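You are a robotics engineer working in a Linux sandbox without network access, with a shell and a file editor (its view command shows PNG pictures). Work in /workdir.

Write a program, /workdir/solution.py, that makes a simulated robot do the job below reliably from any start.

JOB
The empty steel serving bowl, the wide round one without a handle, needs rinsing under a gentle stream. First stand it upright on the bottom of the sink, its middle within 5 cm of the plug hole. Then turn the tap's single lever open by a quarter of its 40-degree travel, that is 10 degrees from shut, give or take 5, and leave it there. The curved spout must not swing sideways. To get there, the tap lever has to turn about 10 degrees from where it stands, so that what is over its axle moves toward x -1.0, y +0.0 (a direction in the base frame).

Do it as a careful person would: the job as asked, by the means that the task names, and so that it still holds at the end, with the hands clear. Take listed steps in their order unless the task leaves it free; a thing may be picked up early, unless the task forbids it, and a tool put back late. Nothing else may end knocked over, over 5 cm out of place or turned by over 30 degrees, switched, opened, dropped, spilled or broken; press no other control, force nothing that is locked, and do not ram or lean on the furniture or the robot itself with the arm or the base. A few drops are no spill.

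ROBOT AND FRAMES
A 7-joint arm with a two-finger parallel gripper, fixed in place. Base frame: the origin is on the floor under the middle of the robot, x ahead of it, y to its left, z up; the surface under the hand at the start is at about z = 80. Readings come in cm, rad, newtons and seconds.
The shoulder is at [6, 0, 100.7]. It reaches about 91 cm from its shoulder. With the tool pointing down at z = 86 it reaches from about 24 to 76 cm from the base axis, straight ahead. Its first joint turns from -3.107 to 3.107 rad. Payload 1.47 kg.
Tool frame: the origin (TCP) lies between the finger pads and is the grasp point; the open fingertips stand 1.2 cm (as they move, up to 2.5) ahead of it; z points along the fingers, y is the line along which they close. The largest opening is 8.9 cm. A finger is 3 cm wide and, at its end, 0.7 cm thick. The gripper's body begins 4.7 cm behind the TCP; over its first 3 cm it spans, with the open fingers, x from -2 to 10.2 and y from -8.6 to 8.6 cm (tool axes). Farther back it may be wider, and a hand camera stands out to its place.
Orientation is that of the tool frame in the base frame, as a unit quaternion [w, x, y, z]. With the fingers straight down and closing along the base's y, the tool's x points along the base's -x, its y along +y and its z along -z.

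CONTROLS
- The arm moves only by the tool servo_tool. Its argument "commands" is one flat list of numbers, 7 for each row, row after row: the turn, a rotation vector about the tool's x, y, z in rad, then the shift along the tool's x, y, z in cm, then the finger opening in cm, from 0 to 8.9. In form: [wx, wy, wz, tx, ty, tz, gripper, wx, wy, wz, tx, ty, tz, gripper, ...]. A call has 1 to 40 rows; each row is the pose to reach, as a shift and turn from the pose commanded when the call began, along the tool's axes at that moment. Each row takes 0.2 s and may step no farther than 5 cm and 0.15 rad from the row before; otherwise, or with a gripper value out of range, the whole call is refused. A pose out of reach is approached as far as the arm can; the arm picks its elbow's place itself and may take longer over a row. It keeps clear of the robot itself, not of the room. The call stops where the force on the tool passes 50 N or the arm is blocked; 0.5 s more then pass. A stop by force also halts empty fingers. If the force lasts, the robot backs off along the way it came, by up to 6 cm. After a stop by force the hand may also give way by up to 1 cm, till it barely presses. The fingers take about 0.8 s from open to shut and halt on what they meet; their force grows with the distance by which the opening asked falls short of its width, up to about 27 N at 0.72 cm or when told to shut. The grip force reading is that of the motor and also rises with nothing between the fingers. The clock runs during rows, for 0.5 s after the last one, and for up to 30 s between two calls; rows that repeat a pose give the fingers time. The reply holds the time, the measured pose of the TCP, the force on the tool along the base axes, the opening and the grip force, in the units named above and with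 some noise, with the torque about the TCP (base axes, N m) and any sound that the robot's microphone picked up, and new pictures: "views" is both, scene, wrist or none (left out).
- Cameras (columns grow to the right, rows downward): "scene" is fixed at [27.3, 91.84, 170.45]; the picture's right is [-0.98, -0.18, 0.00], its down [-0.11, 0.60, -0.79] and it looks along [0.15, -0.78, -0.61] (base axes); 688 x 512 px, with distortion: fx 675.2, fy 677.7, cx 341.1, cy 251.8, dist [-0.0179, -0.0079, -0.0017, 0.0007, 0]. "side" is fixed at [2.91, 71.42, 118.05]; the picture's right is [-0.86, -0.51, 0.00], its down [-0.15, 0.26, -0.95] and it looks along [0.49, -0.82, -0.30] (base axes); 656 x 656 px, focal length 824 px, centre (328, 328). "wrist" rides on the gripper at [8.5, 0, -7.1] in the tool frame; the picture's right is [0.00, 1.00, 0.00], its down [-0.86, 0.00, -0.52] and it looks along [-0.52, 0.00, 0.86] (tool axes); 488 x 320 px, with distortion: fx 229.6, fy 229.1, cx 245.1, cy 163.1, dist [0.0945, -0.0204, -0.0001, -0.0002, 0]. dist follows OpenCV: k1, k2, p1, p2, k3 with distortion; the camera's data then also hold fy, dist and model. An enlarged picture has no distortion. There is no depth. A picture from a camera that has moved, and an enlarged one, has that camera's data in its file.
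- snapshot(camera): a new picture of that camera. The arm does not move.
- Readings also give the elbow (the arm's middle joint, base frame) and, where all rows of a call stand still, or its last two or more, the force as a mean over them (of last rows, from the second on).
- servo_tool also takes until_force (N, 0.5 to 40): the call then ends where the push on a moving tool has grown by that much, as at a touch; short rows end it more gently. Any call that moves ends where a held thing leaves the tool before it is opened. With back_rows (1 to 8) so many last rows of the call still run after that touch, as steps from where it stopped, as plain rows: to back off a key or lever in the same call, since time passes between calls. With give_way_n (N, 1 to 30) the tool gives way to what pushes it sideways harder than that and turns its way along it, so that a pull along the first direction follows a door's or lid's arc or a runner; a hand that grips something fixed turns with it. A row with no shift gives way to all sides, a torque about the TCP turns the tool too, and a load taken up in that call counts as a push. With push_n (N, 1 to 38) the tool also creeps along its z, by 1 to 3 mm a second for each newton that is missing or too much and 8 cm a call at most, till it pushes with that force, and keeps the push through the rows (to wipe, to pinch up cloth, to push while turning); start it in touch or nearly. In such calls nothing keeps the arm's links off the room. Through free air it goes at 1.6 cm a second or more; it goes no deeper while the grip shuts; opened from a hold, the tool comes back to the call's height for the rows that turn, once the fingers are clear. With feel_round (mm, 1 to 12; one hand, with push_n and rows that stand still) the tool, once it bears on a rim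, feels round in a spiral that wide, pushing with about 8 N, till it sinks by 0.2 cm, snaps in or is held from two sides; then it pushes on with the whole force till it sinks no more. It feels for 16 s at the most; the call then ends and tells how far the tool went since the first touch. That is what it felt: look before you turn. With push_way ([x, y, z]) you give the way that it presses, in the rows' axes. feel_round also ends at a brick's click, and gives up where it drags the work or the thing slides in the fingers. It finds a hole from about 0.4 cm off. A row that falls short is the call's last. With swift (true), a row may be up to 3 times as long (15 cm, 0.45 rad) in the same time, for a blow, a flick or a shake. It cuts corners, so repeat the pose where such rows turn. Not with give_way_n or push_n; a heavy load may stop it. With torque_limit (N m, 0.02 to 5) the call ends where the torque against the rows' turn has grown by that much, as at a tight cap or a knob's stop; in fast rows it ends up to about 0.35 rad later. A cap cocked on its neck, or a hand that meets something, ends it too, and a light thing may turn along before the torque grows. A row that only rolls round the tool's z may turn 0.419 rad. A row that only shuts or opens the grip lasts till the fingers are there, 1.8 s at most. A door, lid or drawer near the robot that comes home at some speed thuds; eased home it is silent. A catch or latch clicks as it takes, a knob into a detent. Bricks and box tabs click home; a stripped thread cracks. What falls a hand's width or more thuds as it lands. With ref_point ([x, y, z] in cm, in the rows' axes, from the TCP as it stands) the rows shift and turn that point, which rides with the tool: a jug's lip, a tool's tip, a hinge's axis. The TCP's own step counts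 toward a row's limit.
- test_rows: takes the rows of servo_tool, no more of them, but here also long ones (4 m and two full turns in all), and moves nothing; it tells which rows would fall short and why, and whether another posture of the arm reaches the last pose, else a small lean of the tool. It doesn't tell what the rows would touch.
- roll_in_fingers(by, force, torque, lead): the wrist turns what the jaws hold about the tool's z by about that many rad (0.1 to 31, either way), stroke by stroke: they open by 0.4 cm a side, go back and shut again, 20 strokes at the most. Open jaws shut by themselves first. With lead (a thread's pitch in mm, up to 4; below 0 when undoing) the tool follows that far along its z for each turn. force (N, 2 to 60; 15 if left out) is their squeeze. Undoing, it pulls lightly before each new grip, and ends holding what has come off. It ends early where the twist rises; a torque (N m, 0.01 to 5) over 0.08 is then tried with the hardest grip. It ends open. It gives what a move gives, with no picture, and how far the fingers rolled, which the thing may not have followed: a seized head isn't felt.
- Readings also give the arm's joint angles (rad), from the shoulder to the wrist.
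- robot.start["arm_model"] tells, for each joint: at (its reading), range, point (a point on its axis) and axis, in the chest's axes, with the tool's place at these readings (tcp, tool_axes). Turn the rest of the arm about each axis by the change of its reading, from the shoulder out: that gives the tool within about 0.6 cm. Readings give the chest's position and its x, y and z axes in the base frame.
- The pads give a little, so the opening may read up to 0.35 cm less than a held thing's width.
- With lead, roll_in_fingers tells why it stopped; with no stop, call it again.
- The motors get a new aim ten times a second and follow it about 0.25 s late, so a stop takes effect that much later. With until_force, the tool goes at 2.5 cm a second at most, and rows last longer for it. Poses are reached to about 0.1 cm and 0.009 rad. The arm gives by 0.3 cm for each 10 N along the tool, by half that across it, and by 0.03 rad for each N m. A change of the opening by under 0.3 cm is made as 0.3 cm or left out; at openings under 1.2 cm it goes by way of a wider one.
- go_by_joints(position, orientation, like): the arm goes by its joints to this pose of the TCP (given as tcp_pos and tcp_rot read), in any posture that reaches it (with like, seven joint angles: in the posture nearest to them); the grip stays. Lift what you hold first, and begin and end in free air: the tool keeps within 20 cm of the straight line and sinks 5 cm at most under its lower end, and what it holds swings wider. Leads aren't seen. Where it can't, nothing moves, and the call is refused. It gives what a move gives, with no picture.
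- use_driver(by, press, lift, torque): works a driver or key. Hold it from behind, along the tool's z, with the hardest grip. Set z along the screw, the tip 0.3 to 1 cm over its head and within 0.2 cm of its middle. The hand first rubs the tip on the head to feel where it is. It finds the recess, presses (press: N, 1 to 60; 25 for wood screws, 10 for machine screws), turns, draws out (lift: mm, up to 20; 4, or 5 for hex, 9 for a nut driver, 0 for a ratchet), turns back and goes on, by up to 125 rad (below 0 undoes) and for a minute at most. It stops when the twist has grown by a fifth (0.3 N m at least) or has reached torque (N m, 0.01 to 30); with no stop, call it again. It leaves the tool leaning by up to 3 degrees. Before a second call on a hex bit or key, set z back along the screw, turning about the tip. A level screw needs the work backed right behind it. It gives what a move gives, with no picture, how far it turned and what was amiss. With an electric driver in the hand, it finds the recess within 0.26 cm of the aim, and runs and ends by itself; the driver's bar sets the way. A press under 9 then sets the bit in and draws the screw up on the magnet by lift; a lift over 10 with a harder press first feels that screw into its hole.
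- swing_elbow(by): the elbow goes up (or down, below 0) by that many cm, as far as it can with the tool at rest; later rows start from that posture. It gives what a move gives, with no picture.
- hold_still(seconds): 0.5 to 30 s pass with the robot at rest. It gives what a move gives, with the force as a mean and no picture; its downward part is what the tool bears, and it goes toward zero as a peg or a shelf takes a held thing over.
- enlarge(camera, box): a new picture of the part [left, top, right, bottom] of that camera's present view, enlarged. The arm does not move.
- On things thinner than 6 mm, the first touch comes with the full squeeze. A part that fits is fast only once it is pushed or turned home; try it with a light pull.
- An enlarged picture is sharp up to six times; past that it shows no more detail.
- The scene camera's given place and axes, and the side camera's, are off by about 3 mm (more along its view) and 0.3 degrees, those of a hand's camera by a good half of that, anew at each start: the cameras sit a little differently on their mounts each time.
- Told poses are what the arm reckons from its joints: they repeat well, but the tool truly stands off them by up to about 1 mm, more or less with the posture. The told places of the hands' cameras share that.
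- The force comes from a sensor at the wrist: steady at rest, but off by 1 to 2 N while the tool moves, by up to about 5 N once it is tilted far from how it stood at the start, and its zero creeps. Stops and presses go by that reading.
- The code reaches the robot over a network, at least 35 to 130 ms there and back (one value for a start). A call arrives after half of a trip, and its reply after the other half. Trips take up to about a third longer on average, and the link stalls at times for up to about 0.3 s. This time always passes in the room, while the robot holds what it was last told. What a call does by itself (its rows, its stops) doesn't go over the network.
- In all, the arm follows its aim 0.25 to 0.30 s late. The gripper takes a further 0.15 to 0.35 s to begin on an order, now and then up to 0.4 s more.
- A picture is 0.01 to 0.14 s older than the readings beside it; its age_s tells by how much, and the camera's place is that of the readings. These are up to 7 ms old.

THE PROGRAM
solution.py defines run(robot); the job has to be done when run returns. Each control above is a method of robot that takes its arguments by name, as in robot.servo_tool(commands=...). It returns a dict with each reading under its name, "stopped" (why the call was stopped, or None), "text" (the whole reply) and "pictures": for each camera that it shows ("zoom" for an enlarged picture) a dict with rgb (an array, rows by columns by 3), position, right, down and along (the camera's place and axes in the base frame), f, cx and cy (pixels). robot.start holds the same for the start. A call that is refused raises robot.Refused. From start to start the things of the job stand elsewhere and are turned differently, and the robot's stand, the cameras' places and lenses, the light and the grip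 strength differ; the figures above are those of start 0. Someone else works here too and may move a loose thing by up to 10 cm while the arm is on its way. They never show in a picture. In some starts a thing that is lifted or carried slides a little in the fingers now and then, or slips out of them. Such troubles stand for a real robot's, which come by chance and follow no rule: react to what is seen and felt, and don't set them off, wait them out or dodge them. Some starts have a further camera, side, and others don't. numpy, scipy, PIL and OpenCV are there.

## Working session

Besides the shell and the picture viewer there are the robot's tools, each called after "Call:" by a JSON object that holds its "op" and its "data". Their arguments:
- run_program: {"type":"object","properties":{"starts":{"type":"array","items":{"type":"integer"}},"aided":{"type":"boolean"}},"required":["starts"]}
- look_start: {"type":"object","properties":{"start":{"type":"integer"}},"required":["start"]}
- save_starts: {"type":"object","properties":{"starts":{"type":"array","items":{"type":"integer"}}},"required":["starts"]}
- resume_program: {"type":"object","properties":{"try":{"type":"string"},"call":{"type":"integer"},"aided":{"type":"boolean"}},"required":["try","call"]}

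Start 0 reads:
t: 0.0
tcp_pos: [28.13, -35.61, 113.14]
tcp_rot: [0.0, 0.0, 1.0, 0.0]
ft_force: [0.0, 0.0, 0.0]
wrist_torque: [0.0, 0.0, 0.0]
grip_width: 8.88
finger_force: 0.1
joint angles: [-1.009, -0.178, -0.005, 1.761, -0.002, 1.559, 2.128]
elbow: [5.99, -0.01, 130.5]
chest position: [0.0, 0.02, 100.69]
chest axes: [[1.0, -0.0002, 0.0], [0.0002, 1.0, 0.0], [0.0, 0.0, 1.0]]
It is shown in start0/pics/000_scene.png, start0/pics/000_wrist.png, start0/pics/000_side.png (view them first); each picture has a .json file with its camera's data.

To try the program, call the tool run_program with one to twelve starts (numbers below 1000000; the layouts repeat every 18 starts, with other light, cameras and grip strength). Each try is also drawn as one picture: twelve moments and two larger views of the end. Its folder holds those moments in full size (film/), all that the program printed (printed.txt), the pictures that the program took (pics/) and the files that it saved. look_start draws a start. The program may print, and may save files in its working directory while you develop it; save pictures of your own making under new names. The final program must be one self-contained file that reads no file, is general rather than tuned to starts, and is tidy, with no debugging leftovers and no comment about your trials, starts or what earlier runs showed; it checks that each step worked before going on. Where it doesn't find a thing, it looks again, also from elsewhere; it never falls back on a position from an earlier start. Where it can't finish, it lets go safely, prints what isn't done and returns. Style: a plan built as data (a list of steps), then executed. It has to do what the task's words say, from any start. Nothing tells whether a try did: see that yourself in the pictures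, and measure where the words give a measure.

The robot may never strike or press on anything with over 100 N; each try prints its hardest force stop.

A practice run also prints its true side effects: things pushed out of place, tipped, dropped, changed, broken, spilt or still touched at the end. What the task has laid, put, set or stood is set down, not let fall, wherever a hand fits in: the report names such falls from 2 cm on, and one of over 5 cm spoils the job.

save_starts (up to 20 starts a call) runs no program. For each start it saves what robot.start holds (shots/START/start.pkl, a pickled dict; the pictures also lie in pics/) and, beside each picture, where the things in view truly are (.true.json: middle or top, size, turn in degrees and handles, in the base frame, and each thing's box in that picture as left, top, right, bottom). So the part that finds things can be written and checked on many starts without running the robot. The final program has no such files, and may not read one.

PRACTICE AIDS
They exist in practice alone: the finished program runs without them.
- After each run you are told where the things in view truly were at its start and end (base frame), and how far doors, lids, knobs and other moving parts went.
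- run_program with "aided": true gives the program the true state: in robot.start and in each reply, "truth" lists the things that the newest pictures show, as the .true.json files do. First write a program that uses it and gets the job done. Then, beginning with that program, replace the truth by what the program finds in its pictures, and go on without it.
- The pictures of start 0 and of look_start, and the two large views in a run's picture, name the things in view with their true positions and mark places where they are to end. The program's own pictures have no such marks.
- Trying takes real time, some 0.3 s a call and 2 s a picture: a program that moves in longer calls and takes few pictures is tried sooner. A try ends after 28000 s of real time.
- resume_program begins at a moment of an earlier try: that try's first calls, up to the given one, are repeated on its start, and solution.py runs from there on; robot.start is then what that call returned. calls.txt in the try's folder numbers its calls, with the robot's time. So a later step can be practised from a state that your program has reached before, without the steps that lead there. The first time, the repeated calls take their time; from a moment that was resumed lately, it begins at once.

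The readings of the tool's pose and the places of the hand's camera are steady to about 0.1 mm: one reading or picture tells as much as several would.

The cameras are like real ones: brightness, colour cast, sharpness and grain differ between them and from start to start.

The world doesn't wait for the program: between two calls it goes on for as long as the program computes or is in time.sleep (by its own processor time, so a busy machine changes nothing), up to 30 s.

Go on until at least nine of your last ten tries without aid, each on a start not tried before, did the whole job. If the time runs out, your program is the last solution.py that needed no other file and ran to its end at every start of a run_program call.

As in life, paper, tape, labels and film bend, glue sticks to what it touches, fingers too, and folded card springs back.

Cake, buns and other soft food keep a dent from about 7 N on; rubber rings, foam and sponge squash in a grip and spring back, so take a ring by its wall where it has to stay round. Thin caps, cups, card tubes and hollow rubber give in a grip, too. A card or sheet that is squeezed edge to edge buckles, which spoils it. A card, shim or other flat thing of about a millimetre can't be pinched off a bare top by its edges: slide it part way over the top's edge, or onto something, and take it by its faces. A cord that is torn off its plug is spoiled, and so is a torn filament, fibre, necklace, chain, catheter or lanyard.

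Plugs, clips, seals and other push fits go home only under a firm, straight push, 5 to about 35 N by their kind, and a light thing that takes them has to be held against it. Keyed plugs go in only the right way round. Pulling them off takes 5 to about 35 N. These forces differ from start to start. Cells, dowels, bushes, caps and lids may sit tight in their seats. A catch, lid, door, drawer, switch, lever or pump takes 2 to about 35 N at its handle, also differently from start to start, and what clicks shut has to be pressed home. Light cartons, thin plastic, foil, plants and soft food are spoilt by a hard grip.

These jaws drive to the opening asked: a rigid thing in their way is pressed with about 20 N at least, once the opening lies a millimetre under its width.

```bash
cd /workdir && ls -laR . | head -50 && cat start0/pics/*.json
```

```text
.:
total 16
drwxr-xr-x  4 agent agent 4096 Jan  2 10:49 .
drwxr-xr-x 22 root  root  4096 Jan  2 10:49 ..
drwxr-xr-x  2 agent agent 4096 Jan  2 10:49 pics
drwxr-xr-x  3 agent agent 4096 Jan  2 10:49 start0

./pics:
total 8
drwxr-xr-x 2 agent agent 4096 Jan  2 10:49 .
drwxr-xr-x 4 agent agent 4096 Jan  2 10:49 ..

./start0:
total 12
drwxr-xr-x 3 agent agent 4096 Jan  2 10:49 .
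drwxr-xr-x 4 agent agent 4096 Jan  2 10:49 ..
drwxr-xr-x 2 agent agent 4096 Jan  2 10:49 pics

./start0/pics:
total 1216
drwxr-xr-x 2 agent agent   4096 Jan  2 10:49 .
drwxr-xr-x 3 agent agent   4096 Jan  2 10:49 ..
-rw-r--r-- 1 agent agent    276 Jan  1  1970 000_scene.json
-rw-r--r-- 1 agent agent 498086 Jan  1  1970 000_scene.png
-rw-r--r-- 1 agent agent    196 Jan  1  1970 000_side.json
-rw-r--r-- 1 agent agent 494092 Jan  1  1970 000_side.png
-rw-r--r-- 1 agent agent    273 Jan  1  1970 000_wrist.json
-rw-r--r-- 1 agent agent 226899 Jan  1  1970 000_wrist.png
{"position": [27.3, 91.84, 170.45], "right": [-0.9829, -0.1843, 0.0], "down": [-0.1121, 0.5977, -0.7939], "along": [0.1463, -0.7803, -0.6081], "f": 675.2, "cx": 341.1, "cy": 251.8, "fy": 677.7, "dist": [-0.0179, -0.0079, -0.0017, 0.0007, 0], "model": "radial", "age_s": 0.083}{"position": [2.91, 71.42, 118.05], "right": [-0.8601, -0.5101, 0.0], "down": [-0.1514, 0.2553, -0.9549], "along": [0.4871, -0.8214, -0.2968], "f": 823.8, "cx": 328.0, "cy": 328.0, "age_s": 0.071}{"position": [19.5, -35.69, 120.14], "right": [0.0002, 1.0, 0.0006], "down": [0.8565, -0.0004, 0.5161], "along": [0.5161, 0.0004, -0.8565], "f": 229.6, "cx": 245.1, "cy": 163.1, "fy": 229.1, "dist": [0.0945, -0.0204, -0.0001, -0.0002, 0], "model": "radial", "age_s": 0.021}
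```

View /workdir/start0/pics/000_scene.png

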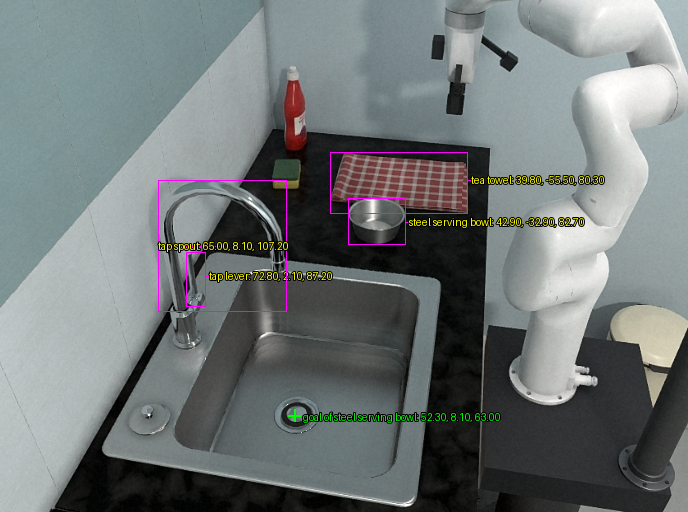

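View /workdir/start0/pics/000_wrist.png

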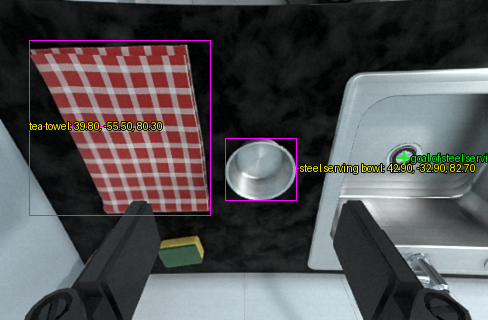

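View /workdir/start0/pics/000_side.png

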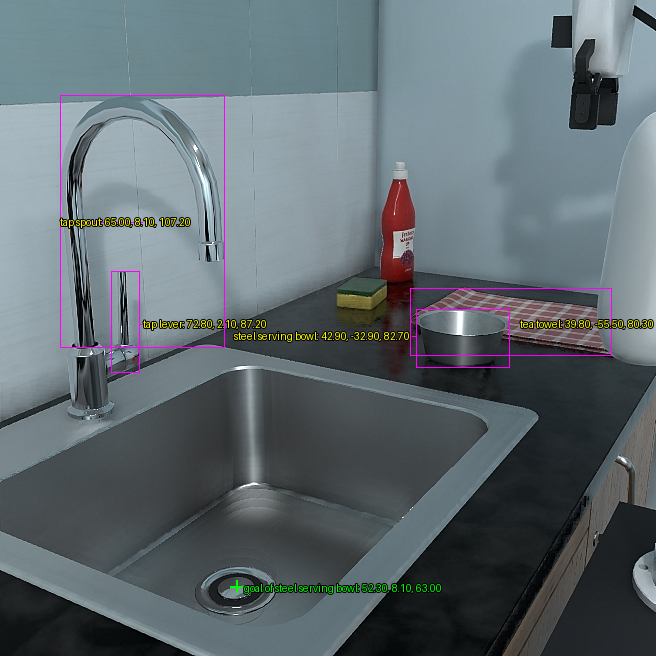

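Call:
{"op": "save_starts", "data": {"starts": [0,1,2,3,4,5,6,7,8,9,10,11,12,13,14,15,16,17]}}

```text
shots/0: start.pkl, pics/000_scene.true.json, pics/000_wrist.true.json, pics/000_side.true.json
shots/1: start.pkl, pics/000_scene.true.json, pics/000_wrist.true.json, pics/000_side.true.json
shots/2: start.pkl, pics/000_scene.true.json, pics/000_wrist.true.json, pics/000_side.true.json
shots/3: start.pkl, pics/000_scene.true.json, pics/000_wrist.true.json, pics/000_side.true.json
shots/4: start.pkl, pics/000_scene.true.json, pics/000_wrist.true.json, pics/000_side.true.json
shots/5: start.pkl, pics/000_scene.true.json, pics/000_wrist.true.json, pics/000_side.true.json
shots/6: start.pkl, pics/000_scene.true.json, pics/000_wrist.true.json, pics/000_side.true.json
shots/7: start.pkl, pics/000_scene.true.json, pics/000_wrist.true.json, pics/000_side.true.json
shots/8: start.pkl, pics/000_scene.true.json, pics/000_wrist.true.json, pics/000_side.true.json
shots/9: start.pkl, pics/000_scene.true.json, pics/000_wrist.true.json, pics/000_side.true.json
shots/10: start.pkl, pics/000_scene.true.json, pics/000_wrist.true.json, pics/000_side.true.json
shots/11: start.pkl, pics/000_scene.true.json, pics/000_wrist.true.json, pics/000_side.true.json
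shots/12: start.pkl, pics/000_scene.true.json, pics/000_wrist.true.json, pics/000_side.true.json
shots/13: start.pkl, pics/000_scene.true.json, pics/000_wrist.true.json, pics/000_side.true.json
shots/14: start.pkl, pics/000_scene.true.json, pics/000_wrist.true.json, pics/000_side.true.json
shots/15: start.pkl, pics/000_scene.true.json, pics/000_wrist.true.json, pics/000_side.true.json
shots/16: start.pkl, pics/000_scene.true.json, pics/000_wrist.true.json, pics/000_side.true.json
shots/17: start.pkl, pics/000_scene.true.json, pics/000_wrist.true.json, pics/000_side.true.json
```

```bash
cd /workdir && nproc && free -g && python3 -c "import cv2, scipy, numpy, PIL; print(cv2.__version__, scipy.__version__, numpy.__version__, PIL.__version__)"; python3 --version; pip list 2>/dev/null
```

```text
2
               total        used        free      shared  buff/cache   available
Mem:               3           0           3           0           0           3
Swap:              0           0           0
4.12.0 1.16.1 2.3.5 12.3.0
Python 3.13.15
```

```bash
cd /workdir && ls shots/0 shots/0/pics && cat shots/0/pics/000_scene.true.json && python3 -c "
import pickle
d=pickle.load(open('shots/0/start.pkl','rb'))
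for k,v in d.items():
    if k=='pictures':
        for c,p in v.items(): print(c,{a:(b.shape if a=='rgb' else b) for a,b in p.items()})
    else: print(k,':',v)
"
```

```text
shots/0:
pics
start.pkl

shots/0/pics:
000_scene.json
000_scene.png
000_scene.true.json
000_side.json
000_side.png
000_side.true.json
000_wrist.json
000_wrist.png
000_wrist.true.json
{"time_s": 0.0, "things": [{"name": "steel serving bowl", "centre": [42.9, -32.9, 82.7], "size": [12.8, 12.8, 5.5], "yaw": 41.0, "tilt": 0, "foot_top_z": [80.0, 85.5], "box": [348, 198, 405, 244]}, {"name": "sink bowl inside", "top": [49.3, 8.1, 63.0], "size": [43.6, 34.6], "yaw": -90.0}, {"name": "tap lever", "centre": [72.8, 2.1, 87.2], "handles": [[72.8, 1.6, 93.8]], "moves": "turns", "axis": [0.0, -1.0, 0.0], "pivot": [72.8, 3.5, 85.2], "now": 0.0, "shut_open": [0.0, 40.0], "box": [186, 252, 205, 306]}, {"name": "tap spout", "centre": [65.0, 8.1, 107.2], "handles": [[53.8, 8.1, 103.5]], "moves": "turns", "axis": [0.0, 0.0, 1.0], "pivot": [72.8, 8.1, 89.2], "now": 0.0, "shut_open": [0.0, 60.0], "box": [158, 180, 286, 311]}, {"name": "tea towel", "centre": [39.8, -55.5, 80.3], "corners": [[56.7, -66.6, 80.1], [55.8, -43.8, 80.2], [22.7, -44.6, 80.1], [24.0, -67.7, 80.1]], "top_z": 81.6, "own_corners": [[22.7, -44.6, 80.1], [22.9, -45.1, 80.3], [23.6, -45.0, 80.4], [24.0, -44.9, 80.6]], "lies_open": 0.26, "box": [330, 152, 467, 213]}]}stopped : None
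text : t: 0.0
tcp_pos: [28.13, -35.61, 113.14]
tcp_rot: [0.0, 0.0, 1.0, 0.0]
ft_force: [0.0, 0.0, 0.0]
wrist_torque: [0.0, 0.0, 0.0]
grip_width: 8.88
finger_force: 0.1
joint angles: [-1.009, -0.178, -0.005, 1.761, -0.002, 1.559, 2.128]
elbow: [5.99, -0.01, 130.5]
chest position: [0.0, 0.02, 100.69]
chest axes: [[1.0, -0.0002, 0.0], [0.0002, 1.0, 0.0], [0.0, 0.0, 1.0]]
t : 0.0
tcp_pos : [28.13, -35.61, 113.14]
tcp_rot : [0.0, 0.0, 1.0, 0.0]
ft_force : [0.0, 0.0, 0.0]
wrist_torque : [0.0, 0.0, 0.0]
grip_width : 8.88
finger_force : 0.1
joint angles : [-1.009, -0.178, -0.005, 1.761, -0.002, 1.559, 2.128]
elbow : [5.99, -0.01, 130.5]
chest position : [0.0, 0.02, 100.69]
chest axes : [[1.0, -0.0002, 0.0], [0.0002, 1.0, 0.0], [0.0, 0.0, 1.0]]
scene {'position': array([ 27.3 ,  91.84, 170.45]), 'right': array([-0.9829, -0.1843,  0.    ]), 'down': array([-0.1121,  0.5977, -0.7939]), 'along': array([ 0.1463, -0.7803, -0.6081]), 'f': 675.2, 'cx': 341.1, 'cy': 251.8, 'fy': 677.7, 'dist': array([-0.0179, -0.0079, -0.0017,  0.0007,  0.    ]), 'model': 'radial', 'age_s': 0.083, 'rgb': (512, 688, 3)}
wrist {'position': array([ 19.5 , -35.69, 120.14]), 'right': array([2.e-04, 1.e+00, 6.e-04]), 'down': array([ 8.565e-01, -4.000e-04,  5.161e-01]), 'along': array([ 5.161e-01,  4.000e-04, -8.565e-01]), 'f': 229.6, 'cx': 245.1, 'cy': 163.1, 'fy': 229.1, 'dist': array([ 0.0945, -0.0204, -0.0001, -0.0002,  0.    ]), 'model': 'radial', 'age_s': 0.021, 'rgb': (320, 488, 3)}
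side {'position': array([  2.91,  71.42, 118.05]), 'right': array([-0.8601, -0.5101,  0.    ]), 'down': array([-0.1514,  0.2553, -0.9549]), 'along': array([ 0.4871, -0.8214, -0.2968]), 'f': 823.8, 'cx': 328.0, 'cy': 328.0, 'age_s': 0.071, 'rgb': (656, 656, 3)}
arm_model : {'at': [-1.00845, -0.1782, -0.00576, 1.76086, -0.00105, 1.5584, 2.12703], 'range': [[-3.05433, 3.05433], [-2.02458, 2.05949], [-3.05433, 3.05433], [-0.05236, 3.15905], [-3.05433, 3.05433], [-1.65806, 3.10669], [-3.05433, 3.05433]], 'point': [[6.0, 0.0, 0.0], [6.0, 0.0, 0.0], [3.23, 4.4, 28.84], [5.96, 0.01, 29.77], [24.1, -29.15, 37.11], [24.1, -29.15, 37.11], [28.12, -35.61, 27.42]], 'axis': [[0.0, 0.0, 1.0], [0.846, 0.5332, 0.0], [-0.0945, 0.15, 0.9842], [0.849, 0.5284, 0.001], [0.5284, -0.8489, -0.0117], [0.849, 0.5284, 0.0], [0.0004, -0.0005, -1.0]], 'slides': [False, False, False, False, False, False, False], 'tcp': [28.12, -35.61, 12.44], 'tool_axes': [[-1.0, -0.0005, -0.0004], [-0.0005, 1.0, -0.0005], [0.0004, -0.0005, -1.0]]}
```

```bash
cd /workdir && python3 -c "
import pickle,json,glob
for s in range(18):
    d=pickle.load(open(f'shots/{s}/start.pkl','rb'))
    print('==',s,d['tcp_pos'],d['tcp_rot'],list(d['pictures']), d.get('chest_position'))
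    for c,p in d['pictures'].items(): print('   ',c,p['rgb'].shape,p['position'],p['along'],p['f'])
    seen={}
    for f in glob.glob(f'shots/{s}/pics/*.true.json'):
        t=json.load(open(f))
        for x in (t if isinstance(t,list) else t.get('things',[])):
            seen[x['name']]={k:v for k,v in x.items() if k not in('name','box')}
    for k,v in seen.items(): print('      ',k,v)
"
```

```text
== 0 [28.13, -35.61, 113.14] [0.0, 0.0, 1.0, 0.0] ['scene', 'wrist', 'side'] None
    scene (512, 688, 3) [ 27.3   91.84 170.45] [ 0.1463 -0.7803 -0.6081] 675.2
    wrist (320, 488, 3) [ 19.5  -35.69 120.14] [ 5.161e-01  4.000e-04 -8.565e-01] 229.6
    side (656, 656, 3) [  2.91  71.42 118.05] [ 0.4871 -0.8214 -0.2968] 823.8
       steel serving bowl {'centre': [42.9, -32.9, 82.7], 'size': [12.8, 12.8, 5.5], 'yaw': 41.0, 'tilt': 0, 'foot_top_z': [80.0, 85.5]}
       sink bowl inside {'top': [49.3, 8.1, 63.0], 'size': [43.6, 34.6], 'yaw': -90.0}
       tap lever {'centre': [72.8, 2.1, 87.2], 'handles': [[72.8, 1.6, 93.8]], 'moves': 'turns', 'axis': [0.0, -1.0, 0.0], 'pivot': [72.8, 3.5, 85.2], 'now': 0.0, 'shut_open': [0.0, 40.0]}
       tap spout {'centre': [65.0, 8.1, 107.2], 'handles': [[53.8, 8.1, 103.5]], 'moves': 'turns', 'axis': [0.0, 0.0, 1.0], 'pivot': [72.8, 8.1, 89.2], 'now': 0.0, 'shut_open': [0.0, 60.0]}
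       tea towel {'centre': [39.8, -55.5, 80.3], 'corners': [[56.7, -66.6, 80.1], [55.8, -43.8, 80.2], [22.7, -44.6, 80.1], [24.0, -67.7, 80.1]], 'top_z': 81.6, 'own_corners': [[22.7, -44.6, 80.1], [22.9, -45.1, 80.3], [23.6, -45.0, 80.4], [24.0, -44.9, 80.6]], 'lies_open': 0.26}
== 1 [44.34, -16.7, 107.66] [0.0, 0.001, 1.0, 0.0] ['scene', 'wrist', 'side'] None
    scene (512, 688, 3) [ 43.9   77.85 153.56] [-0.0114 -0.7746 -0.6324] 638.9
    wrist (320, 488, 3) [ 35.71 -16.77 114.68] [ 0.5173 -0.0015 -0.8558] 229.6
    side (656, 656, 3) [ -5.46  89.69 110.17] [ 0.4784 -0.8608 -0.1737] 901.2
       steel serving bowl {'centre': [26.3, -17.3, 82.7], 'size': [12.8, 12.8, 5.5], 'yaw': -180.0, 'tilt': 0, 'foot_top_z': [80.0, 85.5]}
       sink bowl inside {'top': [49.3, 18.1, 63.0], 'size': [43.6, 34.6], 'yaw': -90.0}
       tap lever {'centre': [72.8, 12.1, 87.2], 'handles': [[72.8, 11.6, 93.8]], 'moves': 'turns', 'axis': [0.0, -1.0, 0.0], 'pivot': [72.8, 13.5, 85.2], 'now': 0.0, 'shut_open': [0.0, 40.0]}
       tap spout {'centre': [65.0, 18.1, 107.2], 'handles': [[53.8, 18.1, 103.5]], 'moves': 'turns', 'axis': [0.0, 0.0, 1.0], 'pivot': [72.8, 18.1, 89.2], 'now': 0.0, 'shut_open': [0.0, 60.0]}
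       tea towel {'centre': [39.8, -45.5, 80.3], 'corners': [[56.7, -56.6, 80.1], [55.8, -33.8, 80.2], [22.7, -34.6, 80.1], [24.0, -57.7, 80.1]], 'top_z': 81.6, 'own_corners': [[22.7, -34.6, 80.1], [22.9, -35.1, 80.3], [23.6, -35.0, 80.4], [24.0, -34.9, 80.6]], 'lies_open': 0.26}
       sponge {'centre': [68.8, -41.6, 81.6], 'corners': [[72.5, -45.5, 80.3], [71.0, -36.7, 80.3], [65.1, -37.7, 80.3], [66.6, -46.5, 81.7]], 'top_z': 83.2}
== 2 [45.44, -21.42, 116.75] [0.0, 0.0, 1.0, 0.0] ['scene', 'wrist', 'side'] None
    scene (512, 688, 3) [ 33.85  75.81 153.64] [ 0.1086 -0.7612 -0.6394] 628.8
    wrist (320, 488, 3) [ 36.82 -21.49 123.78] [ 5.169e-01 -8.000e-04 -8.561e-01] 229.6
    side (656, 656, 3) [-47.29 139.45 144.84] [ 0.5359 -0.7936 -0.288 ] 901.2
       steel serving bowl {'centre': [30.7, -15.9, 82.7], 'size': [12.8, 12.8, 5.5], 'yaw': 44.0, 'tilt': 0, 'foot_top_z': [80.0, 85.5]}
       sink bowl inside {'top': [54.3, 18.1, 63.0], 'size': [43.6, 34.6], 'yaw': -90.0}
       tap lever {'centre': [77.8, 12.1, 87.2], 'handles': [[77.8, 11.6, 93.8]], 'moves': 'turns', 'axis': [0.0, -1.0, 0.0], 'pivot': [77.8, 13.5, 85.2], 'now': 0.0, 'shut_open': [0.0, 40.0]}
       tap spout {'centre': [70.0, 18.1, 107.2], 'handles': [[58.8, 18.1, 103.5]], 'moves': 'turns', 'axis': [0.0, 0.0, 1.0], 'pivot': [77.8, 18.1, 89.2], 'now': 0.0, 'shut_open': [0.0, 60.0]}
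       tea towel {'centre': [44.8, -45.5, 80.3], 'corners': [[61.7, -56.6, 80.1], [60.8, -33.8, 80.2], [27.7, -34.6, 80.1], [29.0, -57.7, 80.1]], 'top_z': 81.6, 'own_corners': [[27.7, -34.6, 80.1], [27.9, -35.1, 80.3], [28.6, -35.0, 80.4], [29.0, -34.9, 80.6]], 'lies_open': 0.26}
== 3 [16.17, -33.09, 111.41] [0.0, 0.0, 1.0, 0.0] ['scene', 'wrist', 'side'] None
    scene (512, 688, 3) [ 50.73  19.73 161.88] [-0.2117 -0.6476 -0.732 ] 640.0
    wrist (320, 488, 3) [  7.55 -33.14 118.44] [ 0.5171 -0.0013 -0.8559] 229.6
    side (656, 656, 3) [ 43.46  54.24 104.06] [-0.1373 -0.9822 -0.1284] 837.4
       steel serving bowl {'centre': [19.2, -53.0, 82.7], 'size': [12.8, 12.8, 5.5], 'yaw': -33.0, 'tilt': 0, 'foot_top_z': [80.0, 85.5]}
       sink bowl inside {'top': [47.7, -29.1, 63.0], 'size': [43.6, 34.6], 'yaw': -135.0}
       tap lever {'centre': [60.1, -49.9, 87.2], 'handles': [[59.7, -50.3, 93.8]], 'moves': 'turns', 'axis': [-0.71, -0.71, 0.0], 'pivot': [61.1, -49.0, 85.2], 'now': 0.0, 'shut_open': [0.0, 40.0]}
       tap spout {'centre': [58.8, -40.2, 107.2], 'handles': [[50.9, -32.3, 103.5]], 'moves': 'turns', 'axis': [0.0, 0.0, 1.0], 'pivot': [64.3, -45.7, 89.2], 'now': 0.0, 'shut_open': [0.0, 60.0]}
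== 4 [39.15, -1.71, 111.52] [0.0, 0.0, 1.0, 0.0] ['scene', 'wrist', 'side'] None
    scene (512, 688, 3) [ 47.2  106.38 146.35] [ 0.0103 -0.8331 -0.553 ] 652.9
    wrist (320, 488, 3) [ 30.55  -1.75 118.55] [ 0.5171  0.0023 -0.8559] 229.6
    side (656, 656, 3) [-37.41  74.42 120.58] [ 0.7905 -0.5606 -0.2464] 874.3
       steel serving bowl {'centre': [29.7, 1.6, 82.7], 'size': [12.8, 12.8, 5.5], 'yaw': -102.0, 'tilt': 0, 'foot_top_z': [80.0, 85.5]}
       sink bowl inside {'top': [54.3, 38.1, 63.0], 'size': [43.6, 34.6], 'yaw': -90.0}
       tap lever {'centre': [77.8, 32.2, 87.2], 'handles': [[77.8, 31.6, 93.8]], 'moves': 'turns', 'axis': [0.0, -1.0, 0.0], 'pivot': [77.8, 33.5, 85.2], 'now': 0.0, 'shut_open': [0.0, 40.0]}
       tap spout {'centre': [70.0, 38.1, 107.2], 'handles': [[58.8, 38.1, 103.5]], 'moves': 'turns', 'axis': [0.0, 0.0, 1.0], 'pivot': [77.8, 38.1, 89.2], 'now': 0.0, 'shut_open': [0.0, 60.0]}
       tea towel {'centre': [44.8, -25.4, 80.3], 'corners': [[61.7, -36.6, 80.1], [60.8, -13.8, 80.2], [27.7, -14.6, 80.1], [29.0, -37.7, 80.1]], 'top_z': 81.6, 'own_corners': [[27.7, -14.6, 80.1], [27.9, -15.1, 80.3], [28.6, -15.0, 80.4], [29.1, -14.9, 80.6]], 'lies_open': 0.26}
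== 5 [49.15, -20.76, 109.85] [-0.001, 0.0, 1.0, 0.0] ['scene', 'wrist', 'side'] None
    scene (512, 688, 3) [ -6.39 -61.67 137.87] [ 0.5308  0.647  -0.5474] 664.3
    wrist (320, 488, 3) [ 40.52 -20.84 116.9 ] [ 5.163e-01  5.000e-04 -8.565e-01] 229.6
    side (656, 656, 3) [  5.35  77.64 108.03] [ 0.4258 -0.8893 -0.1667] 901.2
       steel serving bowl {'centre': [32.1, -25.7, 82.7], 'size': [12.8, 12.8, 5.5], 'yaw': -58.0, 'tilt': 0, 'foot_top_z': [80.0, 85.5]}
       sink bowl inside {'top': [49.3, 8.1, 63.0], 'size': [43.6, 34.6], 'yaw': -90.0}
       tap lever {'centre': [72.8, 2.1, 87.2], 'handles': [[72.8, 1.6, 93.8]], 'moves': 'turns', 'axis': [0.0, -1.0, 0.0], 'pivot': [72.8, 3.5, 85.2], 'now': 0.0, 'shut_open': [0.0, 40.0]}
       tap spout {'centre': [65.0, 8.1, 107.2], 'handles': [[53.8, 8.1, 103.5]], 'moves': 'turns', 'axis': [0.0, 0.0, 1.0], 'pivot': [72.8, 8.1, 89.2], 'now': 0.0, 'shut_open': [0.0, 60.0]}
== 6 [33.61, 20.5, 112.15] [-0.001, 0.0, 1.0, -0.001] ['scene', 'wrist', 'side'] None
    scene (512, 688, 3) [  2.66 -42.21 163.16] [ 0.4508  0.4092 -0.7933] 466.2
    wrist (320, 488, 3) [ 24.97  20.43 119.16] [ 0.5159 -0.002  -0.8567] 229.6
    side (656, 656, 3) [ 48.25  85.97 107.97] [-0.0545 -0.9837 -0.1711] 753.4
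       steel serving bowl {'centre': [28.8, -25.7, 82.7], 'size': [12.8, 12.8, 5.5], 'yaw': 161.0, 'tilt': 0, 'foot_top_z': [80.0, 85.5]}
       sink bowl inside {'top': [49.3, 8.1, 63.0], 'size': [43.6, 34.6], 'yaw': -90.0}
       tap lever {'centre': [72.8, 2.1, 87.2], 'handles': [[72.8, 1.6, 93.8]], 'moves': 'turns', 'axis': [0.0, -1.0, 0.0], 'pivot': [72.8, 3.5, 85.2], 'now': 0.0, 'shut_open': [0.0, 40.0]}
       tap spout {'centre': [65.0, 8.1, 107.2], 'handles': [[53.8, 8.1, 103.5]], 'moves': 'turns', 'axis': [0.0, 0.0, 1.0], 'pivot': [72.8, 8.1, 89.2], 'now': 0.0, 'shut_open': [0.0, 60.0]}
       steel tumbler {'centre': [38.0, 55.0, 84.7], 'size': [7.9, 7.9, 9.3], 'yaw': -90.0, 'tilt': 0, 'foot_top_z': [80.0, 89.3]}
== 7 [31.4, -6.51, 115.61] [0.001, 0.0, 1.0, 0.0] ['scene', 'wrist', 'side'] None
    scene (512, 688, 3) [-43.12 -35.77 149.17] [ 0.7738  0.0382 -0.6323] 523.3
    wrist (320, 488, 3) [ 22.75  -6.57 122.63] [ 5.172e-01 -2.000e-04 -8.558e-01] 229.6
    side (656, 656, 3) [ 96.86  19.09 111.2 ] [-0.7577 -0.6168 -0.213 ] 788.1
       steel serving bowl {'centre': [1.7, -44.1, 82.7], 'size': [12.8, 12.8, 5.5], 'yaw': 166.0, 'tilt': 0, 'foot_top_z': [80.0, 85.5]}
       sink bowl inside {'top': [40.6, -29.1, 63.0], 'size': [43.6, 34.6], 'yaw': -135.0}
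       tap lever {'centre': [53.0, -49.9, 87.2], 'handles': [[52.6, -50.3, 93.8]], 'moves': 'turns', 'axis': [-0.71, -0.71, 0.0], 'pivot': [54.0, -49.0, 85.2], 'now': 0.0, 'shut_open': [0.0, 40.0]}
       tap spout {'centre': [51.7, -40.2, 107.2], 'handles': [[43.8, -32.3, 103.5]], 'moves': 'turns', 'axis': [0.0, 0.0, 1.0], 'pivot': [57.2, -45.7, 89.2], 'now': 0.0, 'shut_open': [0.0, 60.0]}
== 8 [44.82, -11.5, 110.09] [0.0, -0.001, 1.0, 0.0] ['scene', 'wrist', 'side'] None
    scene (512, 688, 3) [  0.48 -71.32 160.86] [ 0.3971  0.4523 -0.7986] 589.6
    wrist (320, 488, 3) [ 36.19 -11.58 117.12] [ 5.168e-01  8.000e-04 -8.561e-01] 229.6
    side (656, 656, 3) [ 54.88  57.45 114.17] [-0.2311 -0.9376 -0.2597] 824.2
       steel serving bowl {'centre': [22.8, -47.2, 82.7], 'size': [12.8, 12.8, 5.5], 'yaw': 35.0, 'tilt': 0, 'foot_top_z': [80.0, 85.5]}
       sink bowl inside {'top': [47.7, -22.0, 63.0], 'size': [43.6, 34.6], 'yaw': -135.0}
       tap lever {'centre': [60.1, -42.9, 87.2], 'handles': [[59.7, -43.2, 93.8]], 'moves': 'turns', 'axis': [-0.71, -0.71, 0.0], 'pivot': [61.1, -41.9, 85.2], 'now': 0.0, 'shut_open': [0.0, 40.0]}
       tap spout {'centre': [58.8, -33.1, 107.2], 'handles': [[50.9, -25.2, 103.5]], 'moves': 'turns', 'axis': [0.0, 0.0, 1.0], 'pivot': [64.3, -38.6, 89.2], 'now': 0.0, 'shut_open': [0.0, 60.0]}
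== 9 [30.71, 9.02, 116.53] [0.0, 0.001, 1.0, 0.0] ['scene', 'wrist', 'side'] None
    scene (512, 688, 3) [ 31.87  93.2  179.95] [ 0.0942 -0.7218 -0.6856] 675.2
    wrist (320, 488, 3) [ 22.1    8.99 123.54] [ 0.5168 -0.0031 -0.8561] 229.6
    side (656, 656, 3) [ 35.12  92.64 114.14] [ 0.1047 -0.9651 -0.2401] 798.6
       steel serving bowl {'centre': [36.5, -19.8, 82.7], 'size': [12.8, 12.8, 5.5], 'yaw': 122.0, 'tilt': 0, 'foot_top_z': [80.0, 85.5]}
       sink bowl inside {'top': [49.3, 18.1, 63.0], 'size': [43.6, 34.6], 'yaw': -90.0}
       tap lever {'centre': [72.8, 12.1, 87.2], 'handles': [[72.8, 11.6, 93.8]], 'moves': 'turns', 'axis': [0.0, -1.0, 0.0], 'pivot': [72.8, 13.5, 85.2], 'now': 0.0, 'shut_open': [0.0, 40.0]}
       tap spout {'centre': [65.0, 18.1, 107.2], 'handles': [[53.8, 18.1, 103.5]], 'moves': 'turns', 'axis': [0.0, 0.0, 1.0], 'pivot': [72.8, 18.1, 89.2], 'now': 0.0, 'shut_open': [0.0, 60.0]}
== 10 [36.28, -13.49, 117.43] [0.0, 0.0, 1.0, 0.0] ['scene', 'wrist', 'side'] None
    scene (512, 688, 3) [ 52.51  50.19 166.26] [ 0.0589 -0.6458 -0.7612] 605.0
    wrist (320, 488, 3) [ 27.67 -13.55 124.45] [ 5.152e-01  2.000e-04 -8.570e-01] 229.6
    side (656, 656, 3) [-11.42 -59.96 127.74] [ 0.7721  0.538  -0.3382] 683.2
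       steel serving bowl {'centre': [70.1, -32.4, 82.7], 'size': [12.8, 12.8, 5.5], 'yaw': 29.0, 'tilt': 0, 'foot_top_z': [80.0, 85.5]}
       sink bowl inside {'top': [54.3, 8.1, 63.0], 'size': [43.6, 34.6], 'yaw': -90.0}
       tap lever {'centre': [77.8, 2.1, 87.2], 'handles': [[77.8, 1.6, 93.8]], 'moves': 'turns', 'axis': [0.0, -1.0, 0.0], 'pivot': [77.8, 3.5, 85.2], 'now': 0.0, 'shut_open': [0.0, 40.0]}
       tap spout {'centre': [70.0, 8.1, 107.2], 'handles': [[58.8, 8.1, 103.5]], 'moves': 'turns', 'axis': [0.0, 0.0, 1.0], 'pivot': [77.8, 8.1, 89.2], 'now': 0.0, 'shut_open': [0.0, 60.0]}
== 11 [35.18, -22.23, 117.53] [0.001, -0.003, 1.0, 0.001] ['scene', 'wrist', 'side'] None
    scene (512, 688, 3) [ 64.68  36.77 141.91] [-0.4027 -0.7406 -0.538 ] 611.6
    wrist (320, 488, 3) [ 26.54 -22.34 124.53] [ 0.5193  0.0017 -0.8546] 229.6
    side (656, 656, 3) [ 52.13 128.49 134.99] [-0.1308 -0.9613 -0.2425] 901.2
       steel serving bowl {'centre': [7.9, -43.7, 82.7], 'size': [12.8, 12.8, 5.5], 'yaw': 107.0, 'tilt': 0, 'foot_top_z': [80.0, 85.5]}
       sink bowl inside {'top': [44.1, -25.6, 63.0], 'size': [43.6, 34.6], 'yaw': -135.0}
       tap lever {'centre': [56.6, -46.4, 87.2], 'handles': [[56.2, -46.8, 93.8]], 'moves': 'turns', 'axis': [-0.71, -0.71, 0.0], 'pivot': [57.5, -45.4, 85.2], 'now': 0.0, 'shut_open': [0.0, 40.0]}
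       tap spout {'centre': [55.3, -36.7, 107.2], 'handles': [[47.3, -28.7, 103.5]], 'moves': 'turns', 'axis': [0.0, 0.0, 1.0], 'pivot': [60.8, -42.2, 89.2], 'now': 0.0, 'shut_open': [0.0, 60.0]}
== 12 [40.95, -13.06, 106.76] [0.001, -0.001, 1.0, 0.001] ['scene', 'wrist', 'side'] None
    scene (512, 688, 3) [ 30.08  94.74 178.69] [ 0.1579 -0.7247 -0.6707] 675.2
    wrist (320, 488, 3) [ 32.32 -13.16 113.77] [ 0.5181  0.0018 -0.8553] 229.6
    side (656, 656, 3) [-22.62  66.68 111.99] [ 0.6297 -0.7507 -0.2001] 675.3
       steel serving bowl {'centre': [34.1, -23.4, 82.7], 'size': [12.8, 12.8, 5.5], 'yaw': -143.0, 'tilt': 0, 'foot_top_z': [80.0, 85.5]}
       sink bowl inside {'top': [49.3, 18.1, 63.0], 'size': [43.6, 34.6], 'yaw': -90.0}
       tap lever {'centre': [72.8, 12.1, 87.2], 'handles': [[72.8, 11.6, 93.8]], 'moves': 'turns', 'axis': [0.0, -1.0, 0.0], 'pivot': [72.8, 13.5, 85.2], 'now': 0.0, 'shut_open': [0.0, 40.0]}
       tap spout {'centre': [65.0, 18.1, 107.2], 'handles': [[53.8, 18.1, 103.5]], 'moves': 'turns', 'axis': [0.0, 0.0, 1.0], 'pivot': [72.8, 18.1, 89.2], 'now': 0.0, 'shut_open': [0.0, 60.0]}
       tea towel {'centre': [39.8, -45.5, 80.3], 'corners': [[56.7, -56.6, 80.1], [55.8, -33.8, 80.2], [22.7, -34.6, 80.1], [24.0, -57.7, 80.1]], 'top_z': 81.6, 'own_corners': [[22.7, -34.6, 80.1], [22.9, -35.1, 80.3], [23.6, -35.0, 80.4], [24.0, -34.9, 80.6]], 'lies_open': 0.26}
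== 13 [34.59, 25.23, 114.11] [0.001, 0.0, 1.0, 0.0] ['scene', 'wrist', 'side'] None
    scene (512, 688, 3) [ 20.45 -45.58 164.77] [ 0.3458  0.5075 -0.7892] 603.5
    wrist (320, 488, 3) [ 25.95  25.16 121.14] [ 5.178e-01 -6.000e-04 -8.555e-01] 229.6
    side (656, 656, 3) [  3.85  74.51 123.19] [ 0.445  -0.8251 -0.3481] 811.4
       steel serving bowl {'centre': [49.8, -23.6, 82.7], 'size': [12.8, 12.8, 5.5], 'yaw': -139.0, 'tilt': 0, 'foot_top_z': [80.0, 85.5]}
       sink bowl inside {'top': [49.3, 13.1, 63.0], 'size': [43.6, 34.6], 'yaw': -90.0}
       tap lever {'centre': [72.8, 7.1, 87.2], 'handles': [[72.8, 6.6, 93.8]], 'moves': 'turns', 'axis': [0.0, -1.0, 0.0], 'pivot': [72.8, 8.5, 85.2], 'now': 0.0, 'shut_open': [0.0, 40.0]}
       tap spout {'centre': [65.0, 13.1, 107.2], 'handles': [[53.8, 13.1, 103.5]], 'moves': 'turns', 'axis': [0.0, 0.0, 1.0], 'pivot': [72.8, 13.1, 89.2], 'now': 0.0, 'shut_open': [0.0, 60.0]}
== 14 [40.12, 17.51, 116.54] [0.0, 0.0, 1.0, 0.0] ['scene', 'wrist', 'side'] None
    scene (512, 688, 3) [ 46.02  64.18 158.26] [ 0.0676 -0.7217 -0.6889] 607.5
    wrist (320, 488, 3) [ 31.5   17.46 123.58] [ 5.180e-01 -4.000e-04 -8.554e-01] 229.6
    side (656, 656, 3) [  7.66  81.25 107.68] [ 0.4248 -0.8909 -0.161 ] 894.9
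       steel serving bowl {'centre': [52.0, -26.4, 82.7], 'size': [12.8, 12.8, 5.5], 'yaw': 144.0, 'tilt': 0, 'foot_top_z': [80.0, 85.5]}
       sink bowl inside {'top': [49.3, 13.1, 63.0], 'size': [43.6, 34.6], 'yaw': -90.0}
       tap lever {'centre': [72.8, 7.1, 87.2], 'handles': [[72.8, 6.6, 93.8]], 'moves': 'turns', 'axis': [0.0, -1.0, 0.0], 'pivot': [72.8, 8.5, 85.2], 'now': 0.0, 'shut_open': [0.0, 40.0]}
       tap spout {'centre': [65.0, 13.1, 107.2], 'handles': [[53.8, 13.1, 103.5]], 'moves': 'turns', 'axis': [0.0, 0.0, 1.0], 'pivot': [72.8, 13.1, 89.2], 'now': 0.0, 'shut_open': [0.0, 60.0]}
== 15 [37.25, 9.85, 108.24] [0.0, 0.001, 1.0, 0.0] ['scene', 'wrist', 'side'] None
    scene (512, 688, 3) [ 43.65 108.89 168.39] [ 0.0316 -0.8093 -0.5866] 675.2
    wrist (320, 488, 3) [ 28.64   9.79 115.25] [ 5.163e-01  7.000e-04 -8.564e-01] 229.6
    side (656, 656, 3) [ -1.86  86.02 121.9 ] [ 0.4368 -0.8433 -0.3131] 847.1
       steel serving bowl {'centre': [25.2, -19.0, 82.7], 'size': [12.8, 12.8, 5.5], 'yaw': -44.0, 'tilt': 0, 'foot_top_z': [80.0, 85.5]}
       sink bowl inside {'top': [49.3, 18.1, 63.0], 'size': [43.6, 34.6], 'yaw': -90.0}
       tap lever {'centre': [72.8, 12.1, 87.2], 'handles': [[72.8, 11.6, 93.8]], 'moves': 'turns', 'axis': [0.0, -1.0, 0.0], 'pivot': [72.8, 13.5, 85.2], 'now': 0.0, 'shut_open': [0.0, 40.0]}
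       tap spout {'centre': [65.0, 18.1, 107.2], 'handles': [[53.8, 18.1, 103.5]], 'moves': 'turns', 'axis': [0.0, 0.0, 1.0], 'pivot': [72.8, 18.1, 89.2], 'now': 0.0, 'shut_open': [0.0, 60.0]}
== 16 [35.55, -16.94, 114.8] [0.0, 0.0, 1.0, 0.0] ['scene', 'wrist', 'side'] None
    scene (512, 688, 3) [ 72.39 -51.37 164.04] [-0.2477  0.4645 -0.8502] 557.4
    wrist (320, 488, 3) [ 26.92 -17.01 121.8 ] [ 0.5171 -0.0011 -0.856 ] 229.6
    side (656, 656, 3) [  0.5   72.31 117.17] [ 0.4927 -0.8212 -0.2879] 770.0
       steel serving bowl {'centre': [47.5, -27.1, 82.7], 'size': [12.8, 12.8, 5.5], 'yaw': 28.0, 'tilt': 0, 'foot_top_z': [80.0, 85.5]}
       sink bowl inside {'top': [54.3, 13.1, 63.0], 'size': [43.6, 34.6], 'yaw': -90.0}
       tap lever {'centre': [77.8, 7.2, 87.2], 'handles': [[77.8, 6.6, 93.8]], 'moves': 'turns', 'axis': [0.0, -1.0, 0.0], 'pivot': [77.8, 8.5, 85.2], 'now': 0.0, 'shut_open': [0.0, 40.0]}
       tap spout {'centre': [70.0, 13.1, 107.2], 'handles': [[58.8, 13.1, 103.5]], 'moves': 'turns', 'axis': [0.0, 0.0, 1.0], 'pivot': [77.8, 13.1, 89.2], 'now': 0.0, 'shut_open': [0.0, 60.0]}
== 17 [36.39, 14.46, 109.47] [0.0, 0.0, 1.0, 0.0] ['scene', 'wrist', 'side'] None
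    scene (512, 688, 3) [ 10.18 -49.02 155.12] [ 0.5463  0.5606 -0.6223] 675.2
    wrist (320, 488, 3) [ 27.78  14.4  116.49] [ 5.181e-01 -2.000e-04 -8.553e-01] 229.6
    side (656, 656, 3) [ -7.64 114.06 125.18] [ 0.4707 -0.8458 -0.2511] 901.2
       steel serving bowl {'centre': [68.6, -20.8, 82.7], 'size': [12.8, 12.8, 5.5], 'yaw': -33.0, 'tilt': 0, 'foot_top_z': [80.0, 85.5]}
       sink bowl inside {'top': [49.3, 18.1, 63.0], 'size': [43.6, 34.6], 'yaw': -90.0}
       tap lever {'centre': [72.8, 12.1, 87.2], 'handles': [[72.8, 11.6, 93.8]], 'moves': 'turns', 'axis': [0.0, -1.0, 0.0], 'pivot': [72.8, 13.5, 85.2], 'now': 0.0, 'shut_open': [0.0, 40.0]}
       tap spout {'centre': [65.0, 18.1, 107.2], 'handles': [[53.8, 18.1, 103.5]], 'moves': 'turns', 'axis': [0.0, 0.0, 1.0], 'pivot': [72.8, 18.1, 89.2], 'now': 0.0, 'shut_open': [0.0, 60.0]}
```

```bash
cd /workdir && mkdir -p dev && cat > dev/mont.py <<'E'
import cv2,numpy as np,sys
def mont(files,cols,w,h,out,labels=None):
    rows=(len(files)+cols-1)//cols
    M=np.zeros((rows*h,cols*w,3),np.uint8)
    for i,f in enumerate(files):
        im=cv2.imread(f) if isinstance(f,str) else f
        if im is None: continue
        s=min(w/im.shape[1],h/im.shape[0])
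        im=cv2.resize(im,(int(im.shape[1]*s),int(im.shape[0]*s)),interpolation=cv2.INTER_AREA if s<1 else cv2.INTER_CUBIC)
        cv2.putText(im,str(labels[i] if labels else i),(5,20),0,0.7,(0,255,255),2)
        M[(i//cols)*h:(i//cols)*h+im.shape[0],(i%cols)*w:(i%cols)*w+im.shape[1]]=im
    cv2.imwrite(out,M)
if __name__=='__main__':
    for k,rg in enumerate([range(0,9),range(9,18)]):
        mont([f'shots/{s}/pics/000_scene.png' for s in rg],3,640,476,f'dev/scene{k}.png',list(rg))
        mont([f'shots/{s}/pics/000_wrist.png' for s in rg],3,488,320,f'dev/wrist{k}.png',list(rg))
E
python3 dev/mont.py
```

```text
(no output)
```

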